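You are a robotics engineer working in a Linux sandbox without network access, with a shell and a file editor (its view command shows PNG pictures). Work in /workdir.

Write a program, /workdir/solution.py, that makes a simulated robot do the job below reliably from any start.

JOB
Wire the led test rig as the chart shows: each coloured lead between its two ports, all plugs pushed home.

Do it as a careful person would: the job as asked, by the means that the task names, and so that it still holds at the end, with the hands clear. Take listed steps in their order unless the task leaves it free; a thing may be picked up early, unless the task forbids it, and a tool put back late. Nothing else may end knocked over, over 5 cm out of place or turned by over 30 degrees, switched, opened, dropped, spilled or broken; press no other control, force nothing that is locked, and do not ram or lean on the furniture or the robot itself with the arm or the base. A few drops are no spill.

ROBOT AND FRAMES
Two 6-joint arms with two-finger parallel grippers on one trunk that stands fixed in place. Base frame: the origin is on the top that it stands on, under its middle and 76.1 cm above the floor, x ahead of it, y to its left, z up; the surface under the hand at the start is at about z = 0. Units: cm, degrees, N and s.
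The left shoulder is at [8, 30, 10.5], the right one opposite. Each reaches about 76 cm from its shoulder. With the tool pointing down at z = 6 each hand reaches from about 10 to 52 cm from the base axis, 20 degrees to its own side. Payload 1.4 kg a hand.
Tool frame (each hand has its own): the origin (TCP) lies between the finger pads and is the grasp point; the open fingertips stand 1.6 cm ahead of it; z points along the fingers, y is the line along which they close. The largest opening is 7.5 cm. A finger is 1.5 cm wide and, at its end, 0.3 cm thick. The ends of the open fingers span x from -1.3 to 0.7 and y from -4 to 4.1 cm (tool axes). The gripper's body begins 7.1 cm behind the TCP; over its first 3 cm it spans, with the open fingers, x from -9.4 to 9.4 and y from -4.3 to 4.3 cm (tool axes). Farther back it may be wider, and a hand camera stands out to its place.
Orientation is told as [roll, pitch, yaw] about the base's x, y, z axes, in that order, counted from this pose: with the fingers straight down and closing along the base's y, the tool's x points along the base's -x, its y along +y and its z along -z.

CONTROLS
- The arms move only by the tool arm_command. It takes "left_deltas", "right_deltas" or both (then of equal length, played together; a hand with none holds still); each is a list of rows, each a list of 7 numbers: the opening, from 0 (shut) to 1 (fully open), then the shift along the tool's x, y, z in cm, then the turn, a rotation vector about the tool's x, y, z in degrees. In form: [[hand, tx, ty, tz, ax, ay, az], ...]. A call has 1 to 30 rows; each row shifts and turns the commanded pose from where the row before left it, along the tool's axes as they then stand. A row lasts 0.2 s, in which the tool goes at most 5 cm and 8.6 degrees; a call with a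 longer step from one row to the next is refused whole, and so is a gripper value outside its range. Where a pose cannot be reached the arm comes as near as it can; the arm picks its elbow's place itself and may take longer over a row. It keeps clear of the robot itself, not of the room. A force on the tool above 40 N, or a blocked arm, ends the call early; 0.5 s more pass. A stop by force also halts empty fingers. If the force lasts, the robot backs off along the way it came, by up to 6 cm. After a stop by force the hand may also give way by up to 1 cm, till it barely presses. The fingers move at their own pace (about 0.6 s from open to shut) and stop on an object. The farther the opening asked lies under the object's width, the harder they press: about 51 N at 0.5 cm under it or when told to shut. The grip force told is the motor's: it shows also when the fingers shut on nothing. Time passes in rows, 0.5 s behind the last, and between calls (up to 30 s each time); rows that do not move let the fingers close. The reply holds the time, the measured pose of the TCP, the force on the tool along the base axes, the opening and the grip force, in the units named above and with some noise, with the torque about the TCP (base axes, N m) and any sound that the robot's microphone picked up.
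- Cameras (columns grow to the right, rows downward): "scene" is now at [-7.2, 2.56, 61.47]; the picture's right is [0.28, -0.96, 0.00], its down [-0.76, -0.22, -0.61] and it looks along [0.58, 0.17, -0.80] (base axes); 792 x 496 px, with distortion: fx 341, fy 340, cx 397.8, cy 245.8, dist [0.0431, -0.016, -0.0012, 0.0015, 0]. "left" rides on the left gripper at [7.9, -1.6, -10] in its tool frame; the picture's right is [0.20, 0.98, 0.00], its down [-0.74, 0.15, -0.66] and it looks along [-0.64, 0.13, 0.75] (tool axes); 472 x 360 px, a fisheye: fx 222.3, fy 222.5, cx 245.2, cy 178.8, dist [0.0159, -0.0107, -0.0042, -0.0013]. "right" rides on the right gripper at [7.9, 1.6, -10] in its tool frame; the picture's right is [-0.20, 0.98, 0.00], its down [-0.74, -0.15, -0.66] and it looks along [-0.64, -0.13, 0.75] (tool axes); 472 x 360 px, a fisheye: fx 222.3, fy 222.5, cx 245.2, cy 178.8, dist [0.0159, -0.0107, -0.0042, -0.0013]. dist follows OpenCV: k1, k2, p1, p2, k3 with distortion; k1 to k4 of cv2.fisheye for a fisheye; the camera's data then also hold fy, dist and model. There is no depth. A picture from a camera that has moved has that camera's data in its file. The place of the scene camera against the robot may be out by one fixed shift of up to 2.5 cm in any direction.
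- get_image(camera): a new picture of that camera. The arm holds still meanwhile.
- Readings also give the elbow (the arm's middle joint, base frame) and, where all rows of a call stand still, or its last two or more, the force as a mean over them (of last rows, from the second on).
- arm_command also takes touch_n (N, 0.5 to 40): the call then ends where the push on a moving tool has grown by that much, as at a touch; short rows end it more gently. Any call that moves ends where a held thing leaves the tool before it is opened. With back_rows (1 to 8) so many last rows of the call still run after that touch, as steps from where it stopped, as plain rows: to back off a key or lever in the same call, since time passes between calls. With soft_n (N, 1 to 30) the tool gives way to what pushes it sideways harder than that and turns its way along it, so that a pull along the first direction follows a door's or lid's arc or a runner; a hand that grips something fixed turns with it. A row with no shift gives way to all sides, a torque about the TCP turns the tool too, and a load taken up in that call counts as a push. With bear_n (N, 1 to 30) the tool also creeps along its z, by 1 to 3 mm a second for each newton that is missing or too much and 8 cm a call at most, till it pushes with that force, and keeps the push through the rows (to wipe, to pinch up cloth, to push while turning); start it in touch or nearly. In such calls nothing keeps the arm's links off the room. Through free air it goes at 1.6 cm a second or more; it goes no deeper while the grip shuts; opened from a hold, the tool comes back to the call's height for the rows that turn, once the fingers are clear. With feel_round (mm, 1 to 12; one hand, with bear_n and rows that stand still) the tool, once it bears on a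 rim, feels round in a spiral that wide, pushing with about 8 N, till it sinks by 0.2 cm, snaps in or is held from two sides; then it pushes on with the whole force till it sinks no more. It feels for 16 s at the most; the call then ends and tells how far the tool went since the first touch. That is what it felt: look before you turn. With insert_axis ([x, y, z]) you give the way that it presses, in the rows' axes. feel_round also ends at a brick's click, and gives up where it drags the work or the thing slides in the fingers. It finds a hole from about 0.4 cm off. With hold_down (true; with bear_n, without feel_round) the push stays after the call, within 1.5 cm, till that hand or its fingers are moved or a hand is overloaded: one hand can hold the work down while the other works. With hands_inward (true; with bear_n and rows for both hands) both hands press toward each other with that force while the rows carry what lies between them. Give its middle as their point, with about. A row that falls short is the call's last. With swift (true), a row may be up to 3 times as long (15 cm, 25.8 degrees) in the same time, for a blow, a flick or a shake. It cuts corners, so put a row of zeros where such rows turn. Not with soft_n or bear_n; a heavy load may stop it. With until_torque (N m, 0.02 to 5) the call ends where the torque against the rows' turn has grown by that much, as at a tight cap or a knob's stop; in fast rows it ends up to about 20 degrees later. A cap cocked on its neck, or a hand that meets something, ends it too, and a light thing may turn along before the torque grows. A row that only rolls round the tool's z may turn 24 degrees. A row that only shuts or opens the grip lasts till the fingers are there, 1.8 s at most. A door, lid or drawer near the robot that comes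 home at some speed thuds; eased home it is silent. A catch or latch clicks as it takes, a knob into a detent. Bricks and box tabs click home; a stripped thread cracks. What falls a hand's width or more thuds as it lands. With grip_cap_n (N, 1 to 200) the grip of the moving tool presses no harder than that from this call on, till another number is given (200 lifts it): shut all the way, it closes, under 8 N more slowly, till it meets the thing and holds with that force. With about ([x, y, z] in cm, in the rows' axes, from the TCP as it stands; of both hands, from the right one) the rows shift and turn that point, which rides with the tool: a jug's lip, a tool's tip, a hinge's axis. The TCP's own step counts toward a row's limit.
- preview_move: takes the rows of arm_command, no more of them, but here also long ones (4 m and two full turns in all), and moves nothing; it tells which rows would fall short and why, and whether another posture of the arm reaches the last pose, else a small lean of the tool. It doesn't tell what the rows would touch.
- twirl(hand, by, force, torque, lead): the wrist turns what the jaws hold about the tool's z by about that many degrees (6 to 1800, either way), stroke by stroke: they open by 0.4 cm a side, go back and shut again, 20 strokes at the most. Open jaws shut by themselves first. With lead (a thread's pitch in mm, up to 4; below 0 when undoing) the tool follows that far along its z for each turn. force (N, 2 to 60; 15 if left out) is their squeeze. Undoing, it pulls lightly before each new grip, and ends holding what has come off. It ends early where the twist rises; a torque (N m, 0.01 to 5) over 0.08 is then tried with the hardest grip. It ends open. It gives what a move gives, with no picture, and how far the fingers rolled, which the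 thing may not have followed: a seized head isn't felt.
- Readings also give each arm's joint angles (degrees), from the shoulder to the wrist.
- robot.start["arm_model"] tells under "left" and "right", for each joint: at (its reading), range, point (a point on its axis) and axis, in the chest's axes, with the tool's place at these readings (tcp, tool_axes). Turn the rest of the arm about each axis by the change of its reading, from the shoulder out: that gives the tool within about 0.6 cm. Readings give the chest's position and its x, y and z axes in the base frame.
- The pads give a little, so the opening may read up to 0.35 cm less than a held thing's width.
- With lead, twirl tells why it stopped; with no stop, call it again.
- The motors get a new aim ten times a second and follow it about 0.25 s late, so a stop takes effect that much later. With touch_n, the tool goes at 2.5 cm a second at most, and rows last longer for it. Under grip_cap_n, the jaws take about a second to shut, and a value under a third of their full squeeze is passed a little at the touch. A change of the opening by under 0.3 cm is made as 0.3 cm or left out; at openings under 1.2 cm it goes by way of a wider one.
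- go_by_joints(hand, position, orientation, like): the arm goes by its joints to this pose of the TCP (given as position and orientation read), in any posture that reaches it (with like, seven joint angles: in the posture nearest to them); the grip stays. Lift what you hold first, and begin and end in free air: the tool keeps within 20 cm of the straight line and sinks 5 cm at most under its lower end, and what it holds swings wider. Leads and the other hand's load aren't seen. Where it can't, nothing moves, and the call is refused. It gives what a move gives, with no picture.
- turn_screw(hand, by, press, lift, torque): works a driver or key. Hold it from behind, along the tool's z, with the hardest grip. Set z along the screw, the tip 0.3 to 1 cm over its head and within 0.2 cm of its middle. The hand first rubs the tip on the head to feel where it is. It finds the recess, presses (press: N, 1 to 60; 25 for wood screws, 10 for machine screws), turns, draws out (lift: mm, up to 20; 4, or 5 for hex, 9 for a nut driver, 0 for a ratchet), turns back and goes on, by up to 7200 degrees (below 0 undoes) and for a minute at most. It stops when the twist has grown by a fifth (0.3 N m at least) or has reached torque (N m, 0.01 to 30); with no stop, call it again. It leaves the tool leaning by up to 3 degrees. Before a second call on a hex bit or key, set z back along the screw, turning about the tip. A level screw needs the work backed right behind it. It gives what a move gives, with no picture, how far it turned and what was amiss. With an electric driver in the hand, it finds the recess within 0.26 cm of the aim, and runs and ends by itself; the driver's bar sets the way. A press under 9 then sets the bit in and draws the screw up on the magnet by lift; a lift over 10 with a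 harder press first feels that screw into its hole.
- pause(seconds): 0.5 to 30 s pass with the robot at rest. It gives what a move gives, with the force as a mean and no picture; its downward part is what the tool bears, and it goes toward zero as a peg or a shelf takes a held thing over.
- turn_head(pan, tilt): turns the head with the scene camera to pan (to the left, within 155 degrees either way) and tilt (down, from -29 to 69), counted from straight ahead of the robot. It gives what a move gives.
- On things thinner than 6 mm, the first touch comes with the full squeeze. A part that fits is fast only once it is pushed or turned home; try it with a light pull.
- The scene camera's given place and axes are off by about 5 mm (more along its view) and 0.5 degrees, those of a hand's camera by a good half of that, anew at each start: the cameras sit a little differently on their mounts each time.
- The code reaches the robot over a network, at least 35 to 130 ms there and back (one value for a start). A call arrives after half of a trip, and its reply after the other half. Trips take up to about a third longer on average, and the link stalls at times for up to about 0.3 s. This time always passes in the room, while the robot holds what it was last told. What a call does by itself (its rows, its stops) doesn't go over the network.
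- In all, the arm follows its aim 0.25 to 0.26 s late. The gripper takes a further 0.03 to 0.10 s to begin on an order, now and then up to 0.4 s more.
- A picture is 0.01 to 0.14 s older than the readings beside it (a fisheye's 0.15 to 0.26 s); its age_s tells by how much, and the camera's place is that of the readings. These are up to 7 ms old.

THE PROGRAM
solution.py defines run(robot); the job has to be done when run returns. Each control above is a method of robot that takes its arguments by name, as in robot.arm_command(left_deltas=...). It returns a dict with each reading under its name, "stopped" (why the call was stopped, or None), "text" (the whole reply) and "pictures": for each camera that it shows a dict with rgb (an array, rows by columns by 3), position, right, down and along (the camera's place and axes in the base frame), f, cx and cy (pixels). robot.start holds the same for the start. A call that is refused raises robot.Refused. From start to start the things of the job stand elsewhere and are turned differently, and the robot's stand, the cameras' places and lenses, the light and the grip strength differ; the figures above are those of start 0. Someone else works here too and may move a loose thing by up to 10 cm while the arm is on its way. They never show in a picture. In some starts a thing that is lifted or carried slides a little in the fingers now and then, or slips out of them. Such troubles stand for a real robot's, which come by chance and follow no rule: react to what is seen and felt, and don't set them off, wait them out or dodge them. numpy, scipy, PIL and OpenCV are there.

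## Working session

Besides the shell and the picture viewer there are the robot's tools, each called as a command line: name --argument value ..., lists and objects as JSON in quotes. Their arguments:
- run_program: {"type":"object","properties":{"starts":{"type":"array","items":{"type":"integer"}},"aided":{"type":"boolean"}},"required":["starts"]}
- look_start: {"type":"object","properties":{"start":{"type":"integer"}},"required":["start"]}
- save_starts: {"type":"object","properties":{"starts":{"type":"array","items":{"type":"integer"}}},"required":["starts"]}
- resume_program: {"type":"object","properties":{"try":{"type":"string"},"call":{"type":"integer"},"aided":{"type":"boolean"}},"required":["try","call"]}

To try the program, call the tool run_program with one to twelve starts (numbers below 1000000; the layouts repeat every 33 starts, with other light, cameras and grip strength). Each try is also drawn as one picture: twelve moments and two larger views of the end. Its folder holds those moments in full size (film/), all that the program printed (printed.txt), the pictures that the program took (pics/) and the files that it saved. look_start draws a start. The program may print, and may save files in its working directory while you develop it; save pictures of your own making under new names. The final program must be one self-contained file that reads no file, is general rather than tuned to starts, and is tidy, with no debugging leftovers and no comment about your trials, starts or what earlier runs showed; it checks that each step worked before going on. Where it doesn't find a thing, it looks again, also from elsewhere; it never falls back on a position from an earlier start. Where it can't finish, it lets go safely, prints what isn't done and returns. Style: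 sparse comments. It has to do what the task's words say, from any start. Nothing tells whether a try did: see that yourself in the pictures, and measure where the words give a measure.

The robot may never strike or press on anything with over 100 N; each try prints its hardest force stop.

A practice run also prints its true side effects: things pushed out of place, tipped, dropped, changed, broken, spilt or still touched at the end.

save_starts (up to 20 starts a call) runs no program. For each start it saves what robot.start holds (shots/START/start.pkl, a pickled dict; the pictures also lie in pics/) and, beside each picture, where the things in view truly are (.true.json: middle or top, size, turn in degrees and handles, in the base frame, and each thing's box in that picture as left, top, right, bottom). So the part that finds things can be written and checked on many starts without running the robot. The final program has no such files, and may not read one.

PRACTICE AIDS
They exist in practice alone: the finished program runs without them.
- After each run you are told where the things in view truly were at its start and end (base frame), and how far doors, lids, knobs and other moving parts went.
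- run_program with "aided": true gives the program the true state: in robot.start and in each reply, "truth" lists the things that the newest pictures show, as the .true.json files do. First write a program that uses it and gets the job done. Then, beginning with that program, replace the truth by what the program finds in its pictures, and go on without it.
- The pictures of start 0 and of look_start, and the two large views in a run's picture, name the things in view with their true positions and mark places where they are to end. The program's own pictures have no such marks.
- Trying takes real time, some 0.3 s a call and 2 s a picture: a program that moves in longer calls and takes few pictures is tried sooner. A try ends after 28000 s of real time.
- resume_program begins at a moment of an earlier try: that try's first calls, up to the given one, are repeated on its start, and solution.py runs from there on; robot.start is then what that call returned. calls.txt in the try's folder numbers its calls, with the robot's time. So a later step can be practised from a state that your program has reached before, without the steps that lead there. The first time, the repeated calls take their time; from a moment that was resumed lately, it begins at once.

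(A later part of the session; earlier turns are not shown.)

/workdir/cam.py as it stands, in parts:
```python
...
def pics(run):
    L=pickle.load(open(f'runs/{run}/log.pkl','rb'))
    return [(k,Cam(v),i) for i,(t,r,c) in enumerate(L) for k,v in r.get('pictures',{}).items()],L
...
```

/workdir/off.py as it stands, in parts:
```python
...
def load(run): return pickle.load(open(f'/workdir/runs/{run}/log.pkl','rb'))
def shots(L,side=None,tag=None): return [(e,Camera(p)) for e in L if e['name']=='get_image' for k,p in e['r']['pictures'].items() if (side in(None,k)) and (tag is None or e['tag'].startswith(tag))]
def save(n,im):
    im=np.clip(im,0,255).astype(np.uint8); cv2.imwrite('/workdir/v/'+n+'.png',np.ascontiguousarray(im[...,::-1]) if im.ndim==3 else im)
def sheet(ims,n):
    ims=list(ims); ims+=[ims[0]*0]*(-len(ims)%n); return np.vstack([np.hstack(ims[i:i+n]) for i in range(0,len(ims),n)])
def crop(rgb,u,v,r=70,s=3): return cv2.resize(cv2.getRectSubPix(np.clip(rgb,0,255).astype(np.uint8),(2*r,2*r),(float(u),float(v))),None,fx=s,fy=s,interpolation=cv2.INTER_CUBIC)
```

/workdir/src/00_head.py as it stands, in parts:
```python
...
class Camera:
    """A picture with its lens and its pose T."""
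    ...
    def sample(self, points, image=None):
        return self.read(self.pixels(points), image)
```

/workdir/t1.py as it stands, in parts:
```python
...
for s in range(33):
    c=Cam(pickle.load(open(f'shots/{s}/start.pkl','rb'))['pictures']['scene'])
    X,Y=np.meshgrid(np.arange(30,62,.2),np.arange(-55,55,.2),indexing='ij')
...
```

View /workdir/v/a.png

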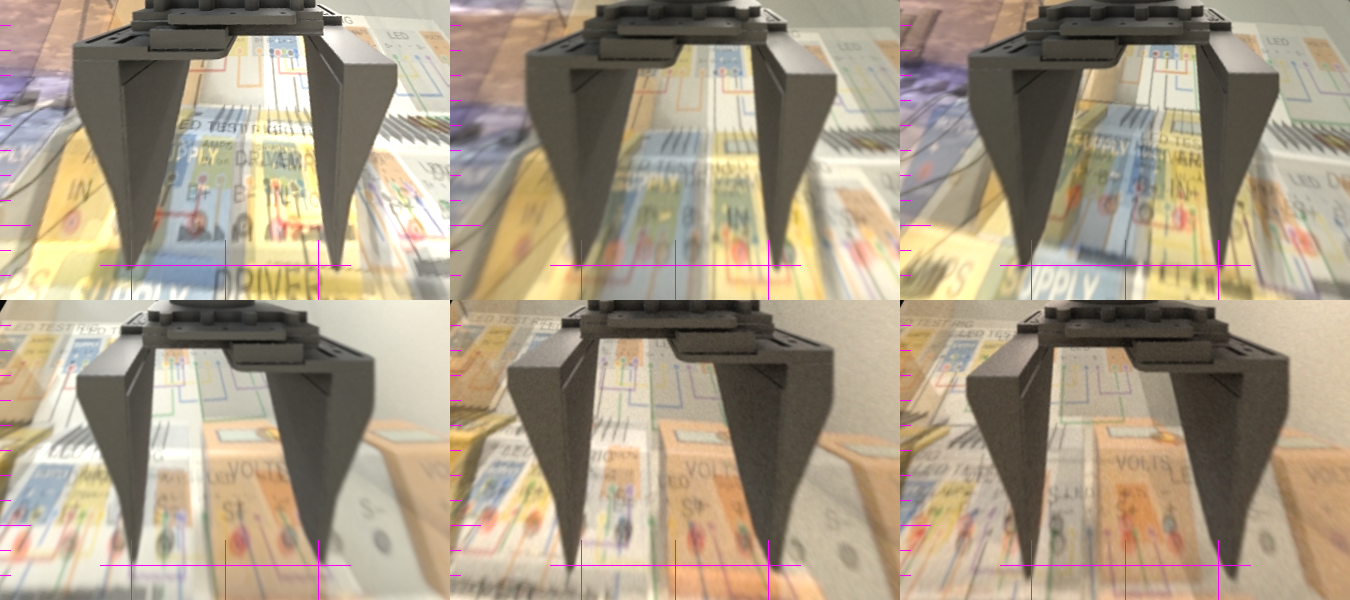

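```bash
cd /workdir && ls && cat src/*.py && cat dbg.py off.py
```

```text
a6.py
cam.py
dbg.py
e1.py
e2.py
e3.py
e4.py
e5.py
e6.py
e7.py
kin.py
off.py
pics
runs
shots
solution.py
src
start0
t1.py
t2.py
v
xlib.py
"""Wires the LED test rig: every lead between the two ports that the chart gives for its colour.

Lengths are in cm and angles in degrees. The rig frame has its origin on the table, under the middle
of the row of ports; x points into the boxes, y to the left and z up.
"""
import copy
import itertools

import cv2
import numpy as np
from scipy.optimize import least_squares
from scipy.spatial.transform import Rotation

PORT_Y = 31.5 - np.array([0, 4.1, 10.5, 14.6, 21.0, 25.1, 29.2, 33.3, 39.7, 43.8, 47.9, 52.0, 58.4, 62.5]) - 0.25
PORT_RED = np.array([1, 0, 1, 0, 1, 0, 1, 0, 1, 1, 0, 0, 1, 0], bool)
PORT_Z = 3.9
RING = 0.8
BOX_HEIGHT = 9.5
DOWN = np.diag([-1.0, 1.0, -1.0])


def frame(position, rotation=np.eye(3)):
    T = np.eye(4)
    T[:3, :3], T[:3, 3] = rotation, position
    return T


def turn(vector):
    return Rotation.from_rotvec(vector, degrees=True).as_matrix()


def turn_of(rotation):
    return Rotation.from_matrix(rotation).as_rotvec(degrees=True)


def tool_frame(position, tilt, heading=0.0):
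    """The fingers point down, tilted forward by tilt, with the camera behind them."""
    return frame(position, turn([0, 0, heading]) @ turn([0, -tilt, 0]) @ DOWN)


def inv(T):
    return np.linalg.inv(T)


def apply(T, points):
    return np.asarray(points, float) @ T[:3, :3].T + T[:3, 3]


def nudged(T, step):
    """T shifted by step[:3] and turned about its own origin by step[3:], in the outer axes."""
    return frame(T[:3, 3] + step[:3], turn(step[3:]) @ T[:3, :3])


def gap(A, B):
    """The step that takes frame A to frame B."""
    return np.r_[B[:3, 3] - A[:3, 3], turn_of(B[:3, :3] @ A[:3, :3].T)]


def unit(v):
    return v / np.linalg.norm(v, axis=-1, keepdims=True)


def upright(columns):
    u, _, vt = np.linalg.svd(np.array(columns, float).T)
    return u @ vt


def blur(image, sigma):
    return cv2.GaussianBlur(image, (0, 0), sigma)


class Camera:
    """A picture with its lens and its pose T."""

    def __init__(self, picture):
        self.rgb = np.asarray(picture["rgb"], np.float32)
        self.T = frame(picture["position"], upright([picture[k] for k in ("right", "down", "along")]))
        self.f = np.array([picture["f"], picture["fy"]])
        self.c = np.array([picture["cx"], picture["cy"]])
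        self.k = np.array(picture["dist"], float)
        self.fisheye = picture["model"] == "fisheye"

    def at(self, T):
        other = copy.copy(self)
        other.T = T
        return other

    def pixels(self, points):
        q, k = (np.asarray(points, float) - self.T[:3, 3]) @ self.T[:3, :3], self.k
        if self.fisheye:
            r = np.hypot(q[..., 0], q[..., 1]) + 1e-9
            a = np.minimum(np.arctan2(r, q[..., 2]), 1.4)
            s = a * a
            flat = q[..., :2] * (a * (1 + s * (k[0] + s * (k[1] + s * (k[2] + s * k[3])))) / r)[..., None]
        else:
            x, y = q[..., 0] / q[..., 2], q[..., 1] / q[..., 2]
            s = np.minimum(x * x + y * y, 3.0)
            g = 1 + s * (k[0] + s * (k[1] + s * k[4]))
            flat = np.stack([x * g + 2 * k[2] * x * y + k[3] * (s + 2 * x * x),
                             y * g + k[2] * (s + 2 * y * y) + 2 * k[3] * x * y], -1)
        return flat * self.f + self.c

    def read(self, pixels, image=None):
        """The picture, or another image of its size, at these pixels."""
        p = np.asarray(pixels, np.float32)
        grid = p if p.ndim == 3 else p.reshape(1, -1, 2)
        out = cv2.remap(self.rgb if image is None else image, grid[..., 0], grid[..., 1], cv2.INTER_LINEAR)
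        return out.reshape(p.shape[:-1] + out.shape[2:])

    def sample(self, points, image=None):
        return self.read(self.pixels(points), image)


class Arm:
    """One arm, steered in joint space so that each joint's friction can be made up for."""

    JOINTS = [0, 1, 3, 4, 5, 6]
    FRICTION = np.array([0.35, 0.9, 0.85, 1.0, 0.7, 0.6])
    JITTER = 0.15

    def __init__(self, robot, side):
        self.robot, self.side = robot, side
        self.sign = 1 if side == "left" else -1
        model, chest = robot.start["arm_model"][side], np.array(robot.start["chest position"])
        self.zero, self.limits, points, axes = (np.array(model[k])[self.JOINTS] for k in ("at", "range", "point", "axis"))
        self.points, self.axes = points + chest, unit(axes)
        self.home = frame(model["tcp"] + chest, upright(model["tool_axes"]))
        self.lag = np.array([-self.FRICTION, self.FRICTION])
        self.take(robot.start)
        self.aim = self.q.copy()
        self.opening = 0.0 if self.squeeze > 5 else min(self.width, 7.5)
        self.stopped = None

    def take(self, reply):
        rotation = Rotation.from_euler("xyz", reply[self.side + "_orientation"], degrees=True).as_matrix()
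        self.q = self.solve(frame(reply[self.side + "_position"], rotation @ DOWN),
                            np.array(reply[self.side + "_joint angles"])[self.JOINTS])
        self.width, self.squeeze = reply[self.side + "_grip_width"], reply[self.side + "_grasp_force"]
        self.force = np.array(reply[self.side + "_ft_force"])

    def forward(self, q):
        """The tool's frame and its Jacobian, in cm and degrees per degree."""
        R, t, axes, points = np.eye(3), np.zeros(3), [], []
        for axis, point, r in zip(self.axes, self.points, turn(self.axes * (q - self.zero)[:, None])):
            axes.append(R @ axis)
            points.append(R @ point + t)
            t, R = t + R @ (point - r @ point), R @ r
        T = frame(t, R) @ self.home
        return T, np.vstack([np.radians(np.cross(axes, T[:3, 3] - points)).T, np.transpose(axes)])

    def solve(self, T, seed):
        q = np.array(seed, float)
        for _ in range(40):
            now, J = self.forward(q)
            error = gap(now, T)
            if np.abs(error).max() < 1e-3:
                break
            step = np.linalg.solve(J.T @ J + 1e-5 * np.eye(6), J.T @ error)
            q += step * min(1, 20 / np.abs(step).max())
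        return q

    def margin(self, T):
        """How many degrees the joints have left at this pose; below zero it is out of reach."""
        q = self.solve(T, self.zero)
        if np.abs(gap(self.forward(q)[0], T)).max() > 0.05:
            return -90.0
        return min((q - self.limits[:, 0]).min(), (self.limits[:, 1] - q).min())

    @property
    def pose(self):
        return self.forward(self.q)[0]

    def rows(self, aims):
        rows, last = [], self.forward(self.aim)[0]
        for aim in aims:
            aim = np.clip(aim, self.limits[:, 0] + 0.5, self.limits[:, 1] - 0.5)
            step = gap(last, self.forward(aim)[0])
            parts = int(max(np.linalg.norm(step[:3]) / 4.6, np.linalg.norm(step[3:]) / 8.0)) + 1
            for q in np.linspace(self.aim, aim, parts + 1)[1:]:
                T = self.forward(q)[0]
                step = inv(last) @ T
                rows.append([float(v) for v in (self.opening / 7.5, *step[:3, 3], *turn_of(step[:3, :3]))])
                last = T
            self.aim = aim
        return rows

    def play(self, aims):
        rows = self.rows(aims)
        self.stopped = None
        for first in range(0, len(rows), 30):
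            reply = self.robot.arm_command(**{self.side + "_deltas": rows[first:first + 30]})
            self.take(reply)
            if reply["stopped"] or "out of reach" in reply["text"]:
                self.stopped = reply["stopped"] or "out of reach"
                self.aim = self.q.copy()
                break

    def lead(self, direction):
        """How far the aim has to lie from each joint for it to move in this direction, or to rest."""
        return self.lag.mean(0) + np.clip(direction, -1, 1) * (self.lag[1] - self.lag[0]) / 2

    def learn(self, direction):
        for j in np.flatnonzero(np.abs(direction) >= 1):
            way = int(direction[j] > 0)
            seen = np.clip(self.aim[j] - self.q[j], *np.sort(np.sign(direction[j]) * (self.FRICTION[j] + np.array([-0.7, 0.9]))))
            self.lag[way, j] += 0.5 * (seen - self.lag[way, j])

    def line(self, poses, pace):
        """Joint angles along straight lines through the poses, pace cm a row."""
        path, last = [self.q], self.pose
        for T in poses:
            step = gap(last, T)
            n = int(max(np.linalg.norm(step[:3]) / pace, np.linalg.norm(step[3:]) / 6.0)) + 1
            for i in range(1, n + 1):
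                path.append(self.solve(nudged(last, step * i / n), path[-1]))
            last = T

    def move(self, *poses, pace=3.5, rest=1):
        path = self.line(poses, pace)
        way, aims = np.zeros(6), []
        for step, q in zip(np.diff(path, axis=0), path[1:]):
            way = np.clip(way + step / 0.15, -1, 1)
            aims.append(q + self.lead(way))
        self.play(aims + aims[-1:] * rest)

    def trim(self, target, point, scale):
        """One small correction toward the target, by those joints that gain more than they jitter.

        point is what matters, in the tool's frame; scale holds the errors that count alike."""
        now, J = self.forward(self.q)
        lever = now[:3, :3] @ point
        J = np.vstack([J[:3] + np.radians(np.cross(J[3:].T, lever)).T, J[3:]]) / scale[:, None]
        error = gap(now @ frame(point), target @ frame(point)) / scale
        best = (error @ error, np.zeros(6))
        for used in itertools.product([0, 1], repeat=6):
            A = J * used
            step = np.linalg.solve(A.T @ A + 0.05 * np.eye(6), A.T @ error)
            cost = np.sum((error - A @ step) ** 2) + 0.05 * step @ step + 0.5 * self.JITTER ** 2 * np.sum(A * A)
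            if cost < best[0] or not best[1].any():
                best = (cost, step)
        way = np.sign(best[1].round(3))
        self.play([self.q + best[1] + self.lead(way)] * 2)
        self.learn(way)

    def miss(self, target, point, scale):
        return np.abs(gap(self.pose @ frame(point), target @ frame(point)) / scale).max()

    def settle(self, target, point, scale, tries=4):
        for _ in range(tries):
            if self.miss(target, point, scale) < 1:
                break
            self.trim(target, point, scale)

    def grip(self, opening):
        self.opening = opening
        self.play([self.aim] * 2)


def find_rig(camera):
    """The rig's frame from the scene picture, by the pattern of its ports, and how clear that was."""
    cell = 0.2
    x, y = np.meshgrid(np.arange(30, 60, cell), np.arange(-55, 55, cell), indexing="ij")
    light = np.log(camera.sample(np.dstack([x, y, 0 * x + PORT_Z])) + 8)
    spots = blur(light, 2) - blur(light, 5)
    dark, red = np.clip(-spots[..., 1], -0.3, 0.3), np.clip(spots[..., 0] - spots[..., 1], -0.25, 0.25)
    best = (-np.inf, None)
    for yaw in np.arange(-12, 12.1, 0.5):
        score = 0
        for offset, is_red in zip(np.outer(PORT_Y, turn([0, 0, yaw])[:2, 1]) / cell, PORT_RED):
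            shift = np.float32([[1, 0, offset[1]], [0, 1, offset[0]]])
            score = score + cv2.warpAffine(dark + (2 * red if is_red else -np.abs(red)), shift, x.shape[::-1],
                                           flags=cv2.WARP_INVERSE_MAP | cv2.INTER_LINEAR)
        i = np.unravel_index(score.argmax(), score.shape)
        if score[i] > best[0]:
            best = (score[i], frame([x[i], y[i], 0], turn([0, 0, yaw])))
    return best[1], best[0]


import pickle, time
np.set_printoptions(precision=2, suppress=True, linewidth=200)
class Spy:
    def __init__(s, robot): s.r=robot; s.start=robot.start; s.Refused=robot.Refused; s.log=[]; s.n=0; s.last=dict(robot.start); s.tag=''
    def __getattr__(s, name):
        f=getattr(s.r,name)
        def g(**kw):
            r=f(**kw); s.n+=1; s.last.update(r)
            s.log.append(dict(n=s.n,name=name,kw=kw,tag=s.tag,r={k:v for k,v in r.items() if k!='text' or r.get('stopped')}))
            return r
        return g
    def save(s): pickle.dump((s.start,s.log),open('log.pkl','wb'))
import glob,pickle,types,sys
src=''.join(open(f).read() for f in sorted(glob.glob('/workdir/src/*.py')))
exec(compile(src,'sol','exec'))
np.set_printoptions(precision=2, suppress=True, linewidth=200)
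def load(run): return pickle.load(open(f'/workdir/runs/{run}/log.pkl','rb'))
def shots(L,side=None,tag=None): return [(e,Camera(p)) for e in L if e['name']=='get_image' for k,p in e['r']['pictures'].items() if (side in(None,k)) and (tag is None or e['tag'].startswith(tag))]
def save(n,im):
    im=np.clip(im,0,255).astype(np.uint8); cv2.imwrite('/workdir/v/'+n+'.png',np.ascontiguousarray(im[...,::-1]) if im.ndim==3 else im)
def sheet(ims,n):
    ims=list(ims); ims+=[ims[0]*0]*(-len(ims)%n); return np.vstack([np.hstack(ims[i:i+n]) for i in range(0,len(ims),n)])
def crop(rgb,u,v,r=70,s=3): return cv2.resize(cv2.getRectSubPix(np.clip(rgb,0,255).astype(np.uint8),(2*r,2*r),(float(u),float(v))),None,fx=s,fy=s,interpolation=cv2.INTER_CUBIC)
```

```bash
cd /workdir && cat e7.py t2.py; ls runs; ls runs/010_start0 runs/010_start0/pics | head -60; ls -t v | head
```

```text
def run(robot):
    robot=Spy(robot); A=[Arm(robot,s) for s in('left','right')]
    for a in A: a.move(tool_frame([34,a.sign*30,14],15), tool_frame([27,a.sign*36,18],40))
    robot.turn_head(pan=0,tilt=50)
    rig,sc=find_rig(Camera(robot.get_image(camera='scene')['pictures']['scene'])); print(rig[:3,3],sc)
    S=np.array([.2,.07,.07,1.5,1.5,1.5]); pt=np.array([-2.3,0,3.3])
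    for a in A:
        for tag,p,t,hd,g in [('survey',[-8,25,12],60,0,7.5),('survey',[-8,6,12],60,0,7.5),('top',[-12,6,13],20,0,7.5),('top',[-12,24,13],20,0,7.5),('top2',[-12,24,8],30,20,3),('top2',[-12,10,8],30,-20,3),('near',[-5,PORT_Y[5],5.6],40,0,1.2),('near',[-5,PORT_Y[2],5.6],40,0,1.2),('near',[-5,PORT_Y[0],5.6],40,0,1.2)]:
            T=rig@tool_frame([p[0],a.sign*p[1],p[2]],t,hd); a.opening=g; m=a.margin(T)
            a.move(T); errs=[]
            for i in range(5):
                e=gap(a.pose@frame(pt),T@frame(pt)); errs.append(e[:3].round(2))
                if tag!='near' or a.miss(T,pt,S)<1 or i==4: break
                a.trim(T,pt,S)
            print(a.side,tag,round(m),a.stopped,*errs,e[3:])
            robot.tag=tag; robot.get_image(camera=a.side); robot.tag=''
        a.opening=7.5; a.move(tool_frame([27,a.sign*36,18],40)); print(a.lag)
    robot.save()
from off import *
ims=[]
class R: pass
for h in('left','right'):
  for s in (0,14,30):
    st,L=load(f'010_start{s}'); r=R(); r.start=st; a=Arm(r,h); M=inv(a.pose)@Camera(st['pictures'][h]).T
    if s==0: print(M)
    S=shots(L,h); Y,Z=np.meshgrid(np.arange(9,-9,-.04),np.arange(-9,3,.04)); G=np.dstack([0*Y+.5,Y,Z])
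    for idx in ([0,1,2,3],):
        v=np.mean([np.log(S[i][1].at(M).sample(G)+5) for i in idx],0); v=(np.exp(v)*2).clip(0,255).astype(np.uint8)
        for y in(-3.75,0,3.75): cv2.line(v,(int((9-y)/.04),240),(int((9-y)/.04),300),(255,0,255))
        for z in range(-8,3): cv2.line(v,(0,int((z+9)/.04)),(10 if z else 30,int((z+9)/.04)),(255,0,255))
        cv2.line(v,(100,265),(350,265),(255,0,255))
        ims.append(v)
save('a',sheet(ims,3))
002_start1
004_start0
005_start0
006_start0
007_start0
008_start0
009_start0
009_start1
009_start2
010_start0
010_start14
010_start19
010_start23
010_start30
010_start7
runs/010_start0:
calls.txt
film
film.png
log.pkl
pics
printed.txt
solution.py

runs/010_start0/pics:
000_left.json
000_left.png
000_right.json
000_right.png
000_scene.json
000_scene.png
005_scene.json
005_scene.png
007_left.json
007_left.png
009_left.json
009_left.png
012_left.json
012_left.png
014_left.json
014_left.png
016_left.json
016_left.png
019_left.json
019_left.png
024_left.json
024_left.png
031_left.json
031_left.png
036_left.json
036_left.png
040_right.json
040_right.png
042_right.json
042_right.png
044_right.json
044_right.png
047_right.json
047_right.png
049_right.json
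049_right.png
051_right.json
051_right.png
055_right.json
055_right.png
062_right.json
062_right.png
066_right.json
066_right.png
a.png
b.png
sheet30.png
sheet24.png
sheet18.png
sheet12.png
sheet6.png
sheet0.png
```

```bash
cd /workdir && cat > t3.py <<'E'
from off import *
st,L=load('010_start0')
S=shots(L,'left')
save('b',sheet([c.rgb[::-1,::-1] for e,c in S],3))
E
python3 t3.py
```

```text
(no output)
```

View /workdir/v/b.png

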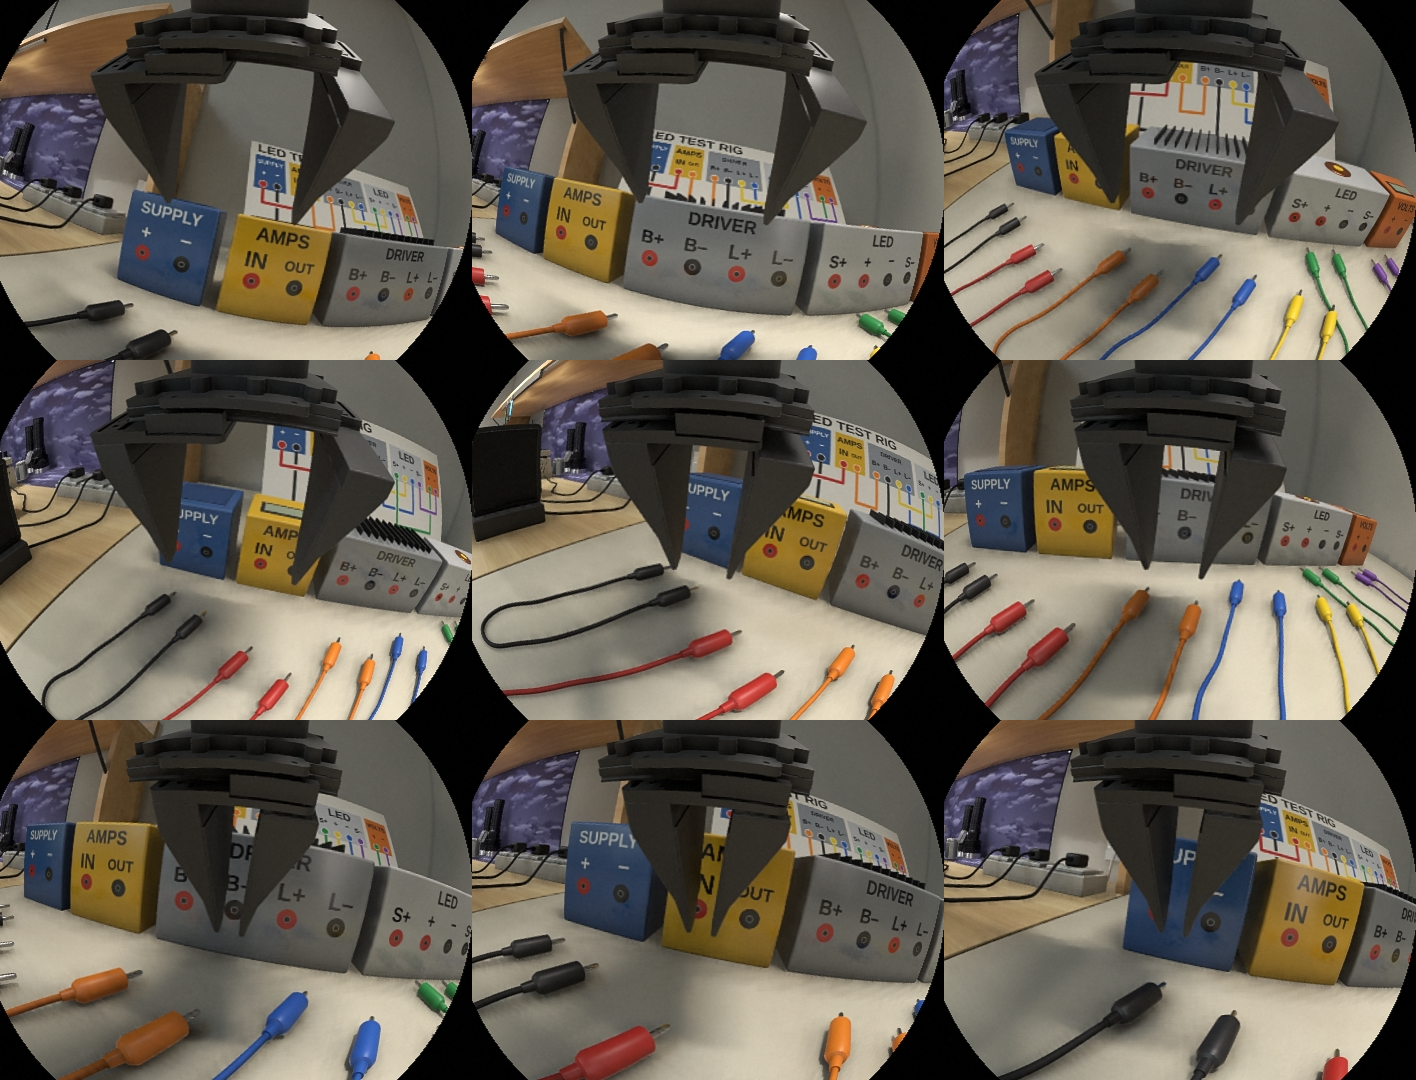

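View /workdir/runs/010_start0/pics/005_scene.png

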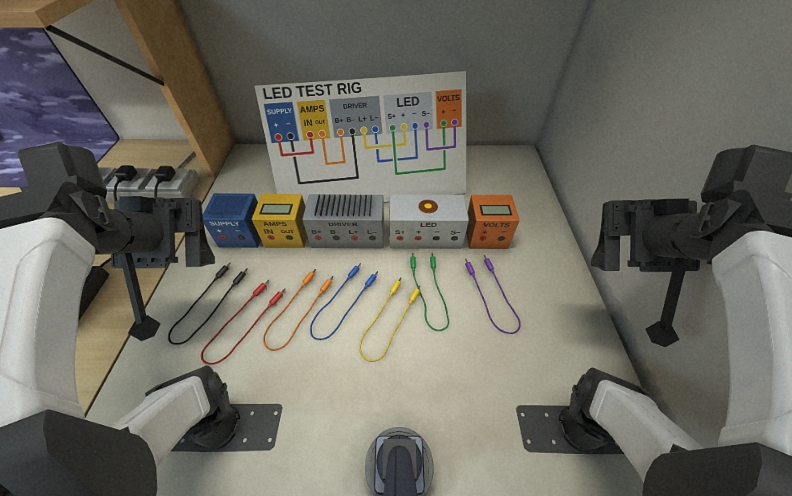

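```bash
cd /workdir && cat > t3.py <<'E'
from off import *
st,L=load('010_start0')
for e,c in shots(L)[:4]+shots(L)[8:12]:
    print(e['tag'],[t['name'] for t in e['r']['truth']])
print(st['truth'][0]); print(st['truth'][3])
print(st.keys())
E
python3 t3.py; cat runs/010_start0/printed.txt | tail -30; cat start0/pics/*.true.json 2>/dev/null | head -c 600; ls shots/0 shots/0/pics
```

```text
 ['black test lead', 'black test plug', 'black test plug', 'red test lead', 'red test plug', 'red test plug', 'orange test lead', 'orange test plug', 'orange test plug', 'blue test lead', 'blue test plug', 'blue test plug', 'yellow test lead', 'yellow test plug', 'yellow test plug', 'green test lead']
survey ['black test lead', 'black test plug', 'black test plug', 'red test lead', 'red test plug', 'red test plug', 'orange test lead', 'orange test plug', 'orange test plug', 'blue test lead', 'blue test plug', 'blue test plug', 'yellow test lead', 'yellow test plug', 'yellow test plug', 'green test lead']
survey ['black test lead', 'black test plug', 'black test plug', 'red test lead', 'red test plug', 'red test plug', 'orange test lead', 'orange test plug', 'orange test plug', 'blue test lead', 'blue test plug', 'blue test plug', 'yellow test lead', 'yellow test plug', 'yellow test plug', 'green test lead']
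top ['black test lead', 'black test plug', 'black test plug', 'red test lead', 'red test plug', 'red test plug', 'orange test lead', 'orange test plug', 'orange test plug', 'blue test lead', 'blue test plug', 'blue test plug', 'yellow test lead', 'yellow test plug', 'yellow test plug', 'green test lead']
near ['black test lead', 'black test plug', 'black test plug', 'red test lead', 'red test plug', 'red test plug', 'orange test lead', 'orange test plug', 'orange test plug', 'blue test lead', 'blue test plug', 'blue test plug', 'yellow test lead', 'yellow test plug', 'yellow test plug', 'green test lead']
near ['black test lead', 'black test plug', 'black test plug', 'red test lead', 'red test plug', 'red test plug', 'orange test lead', 'orange test plug', 'orange test plug', 'blue test lead', 'blue test plug', 'blue test plug', 'yellow test lead', 'yellow test plug', 'yellow test plug', 'green test lead']
survey ['black test lead', 'black test plug', 'black test plug', 'red test lead', 'red test plug', 'red test plug', 'orange test lead', 'orange test plug', 'orange test plug', 'blue test lead', 'blue test plug', 'blue test plug', 'yellow test lead', 'yellow test plug', 'yellow test plug', 'green test lead']
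survey ['black test lead', 'black test plug', 'black test plug', 'red test lead', 'red test plug', 'red test plug', 'orange test lead', 'orange test plug', 'orange test plug', 'blue test lead', 'blue test plug', 'blue test plug', 'yellow test lead', 'yellow test plug', 'yellow test plug', 'green test lead']
{'name': 'black test lead', 'centre': [26.9, 41.1, 0.3], 'corners': [[35.0, 40.4, 0.6], [21.7, 44.8, 0.2], [20.6, 41.8, 0.2], [33.4, 36.1, 0.6]], 'top_z': 0.6}
{'name': 'red test lead', 'centre': [22.6, 32.8, 0.3], 'corners': [[30.5, 31.2, 0.6], [18.0, 37.1, 0.2], [16.6, 34.1, 0.2], [28.3, 27.1, 0.6]], 'top_z': 0.6}
dict_keys(['stopped', 'text', 't', 'left_position', 'left_orientation', 'left_ft_force', 'left_ft_torque', 'left_grip_width', 'left_grasp_force', 'left_joint angles', 'left_elbow', 'right_position', 'right_orientation', 'right_ft_force', 'right_ft_torque', 'right_grip_width', 'right_grasp_force', 'right_joint angles', 'right_elbow', 'chest position', 'chest axes', 'head pan, tilt', 'truth', 'pictures', 'arm_model'])
[44.6  7.8  0. ] 6.492156
left survey 27 None [0.2  0.13 0.37] [-0.06 -1.3   0.51]
left survey 38 None [ 0.44 -0.07  0.88] [-0.78 -0.99  0.61]
left top 28 None [-0.09 -0.04  0.09] [-0.28  0.4   0.4 ]
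left top 30 None [ 0.03 -0.21  0.22] [-0.19 -0.5  -0.77]
left top2 43 None [0.17 0.02 0.21] [-0.08 -0.56  0.45]
left top2 47 None [ 0.39 -0.27  0.4 ] [-0.24 -0.66 -0.3 ]
left near 51 None [ 0.37 -0.01  0.33] [ 0.09 -0.1   0.16] [-0.08  0.08 -0.  ] [-0.07  0.05  0.01] [0.15 0.3  0.13]
left near 40 None [ 0.04 -0.01  0.21] [0.04 0.1  0.21] [ 0.04 -0.03  0.18] [ 0.04 -0.02  0.17] [ 0.02 -0.05  0.15] [-0.38 -0.2  -0.52]
left near 44 None [-0.04 -0.25  0.2 ] [0.04 0.04 0.17] [-0.01  0.03  0.03] [-0.54  0.    0.25]
[[-0.35 -1.63 -0.85 -1.34 -0.86 -0.72]
 [ 0.35  0.9   0.85  1.    0.77  0.64]]
right survey 34 None [0.07 0.   0.41] [ 0.36 -1.   -0.4 ]
right survey 39 None [ 0.19 -0.32  0.11] [-0.15 -0.2  -0.56]
right top 17 None [-0.14  0.22 -0.12] [-0.19  0.6   0.13]
right top 29 None [-0.09  0.33  0.3 ] [ 0.38 -0.2   0.74]
right top2 48 None [0.1  0.24 0.04] [ 0.37 -0.51  0.5 ]
right top2 30 None [ 0.17 -0.1   0.1 ] [-0.1  -0.28 -0.8 ]
right near 55 None [0.16 0.12 0.  ] [ 0.09  0.   -0.07] [-0.23 -0.2  -0.19]
right near 53 None [0.11 0.26 0.29] [0.12 0.12 0.26] [0.07 0.14 0.23] [0.1  0.06 0.15] [0.01 0.14 0.13] [ 0.62 -0.3   0.01]
right near 42 None [-0.05  0.31  0.06] [-0.25 -0.1  -0.05] [-0.19  0.01 -0.  ] [-0.23  0.3  -0.09]
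[[-0.35 -1.23 -1.02 -1.1  -1.02 -0.77]
 [ 0.35  0.9   0.85  1.09  0.68  0.6 ]]
shots/0:
pics
start.pkl

shots/0/pics:
000_left.json
000_left.png
000_left.true.json
000_right.json
000_right.png
000_right.true.json
000_scene.json
000_scene.png
000_scene.true.json
```

```bash
cd /workdir && cat > t3.py <<'E'
from off import *
ims=[]
for s in range(33):
    st=pickle.load(open(f'shots/{s}/start.pkl','rb'))
    c=Camera(st['pictures']['scene'])
    x,y=np.meshgrid(np.arange(55,10,-.4),np.arange(55,-55,-.4),indexing='ij')
    im=c.sample(np.dstack([x,y,0*x])).astype(np.uint8); cv2.putText(im,str(s),(2,12),0,.45,(255,0,255),1); ims.append(im)
save('b',sheet(ims,5))
E
python3 t3.py
```

```text
(no output)
```

View /workdir/v/b.png

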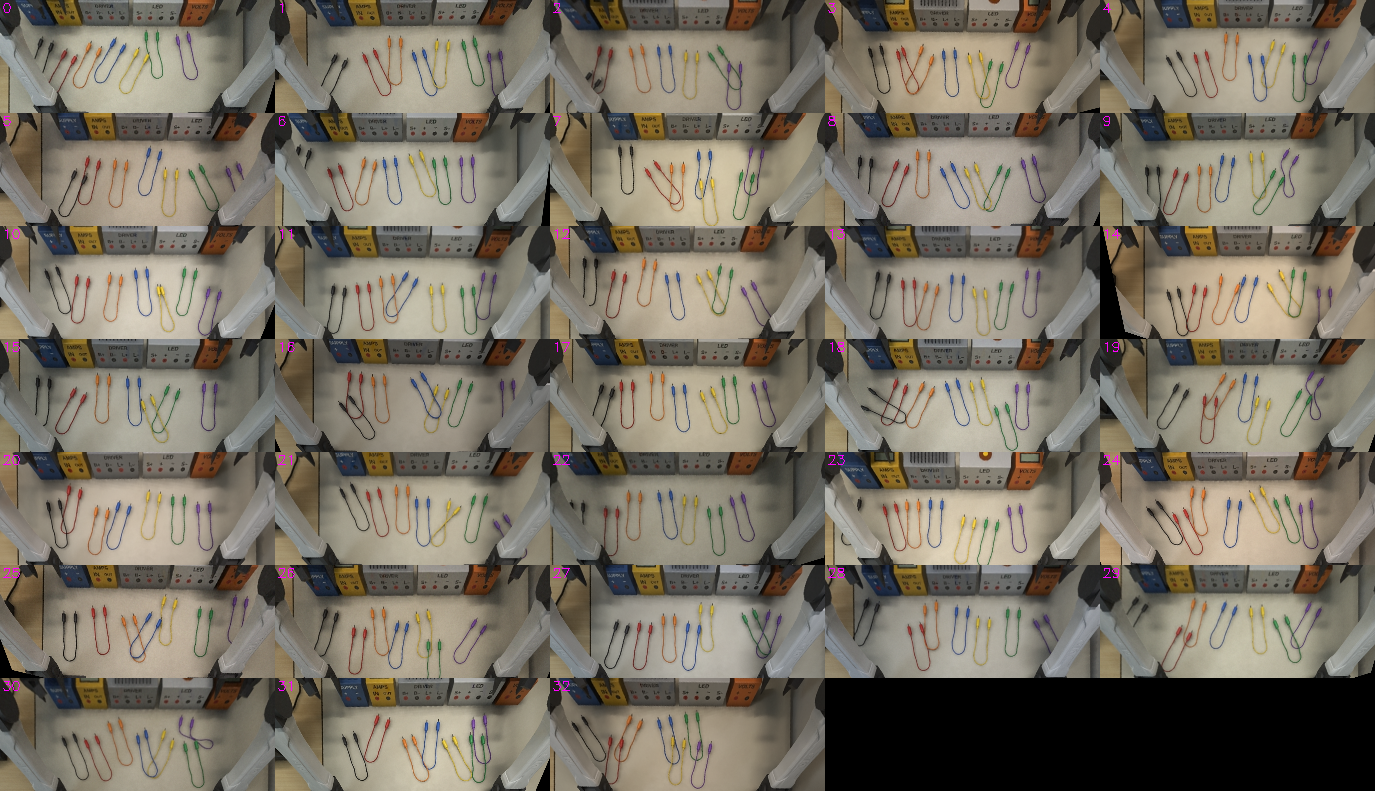

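```bash
cd /workdir
cat > t3.py <<'E'
from off import *
st,L=load('010_start0')
S=[c.rgb[::-1,::-1] for e,c in shots(L,'left')]
ims=[crop(S[7],150,320,55,4),crop(S[6],100,270,55,4),crop(S[8],195,285,55,4),crop(S[6],290,200,55,4),crop(S[8],235,205,55,4),crop(S[4],240,285,55,4)]
save('b',sheet(ims,3))
E
python3 t3.py; ls runs/008_start0/pics | grep png; ls runs/005_start0/pics | grep png
```

```text
000_left.png
000_right.png
000_scene.png
008_left.png
011_left.png
013_left.png
014_right.png
016_left.png
017_right.png
028_left.png
029_right.png
031_left.png
032_right.png
036_left.png
037_right.png
039_left.png
041_left.png
042_right.png
000_left.png
000_right.png
000_scene.png
009_left.png
012_left.png
013_right.png
017_left.png
018_right.png
020_left.png
021_right.png
026_left.png
027_right.png
```

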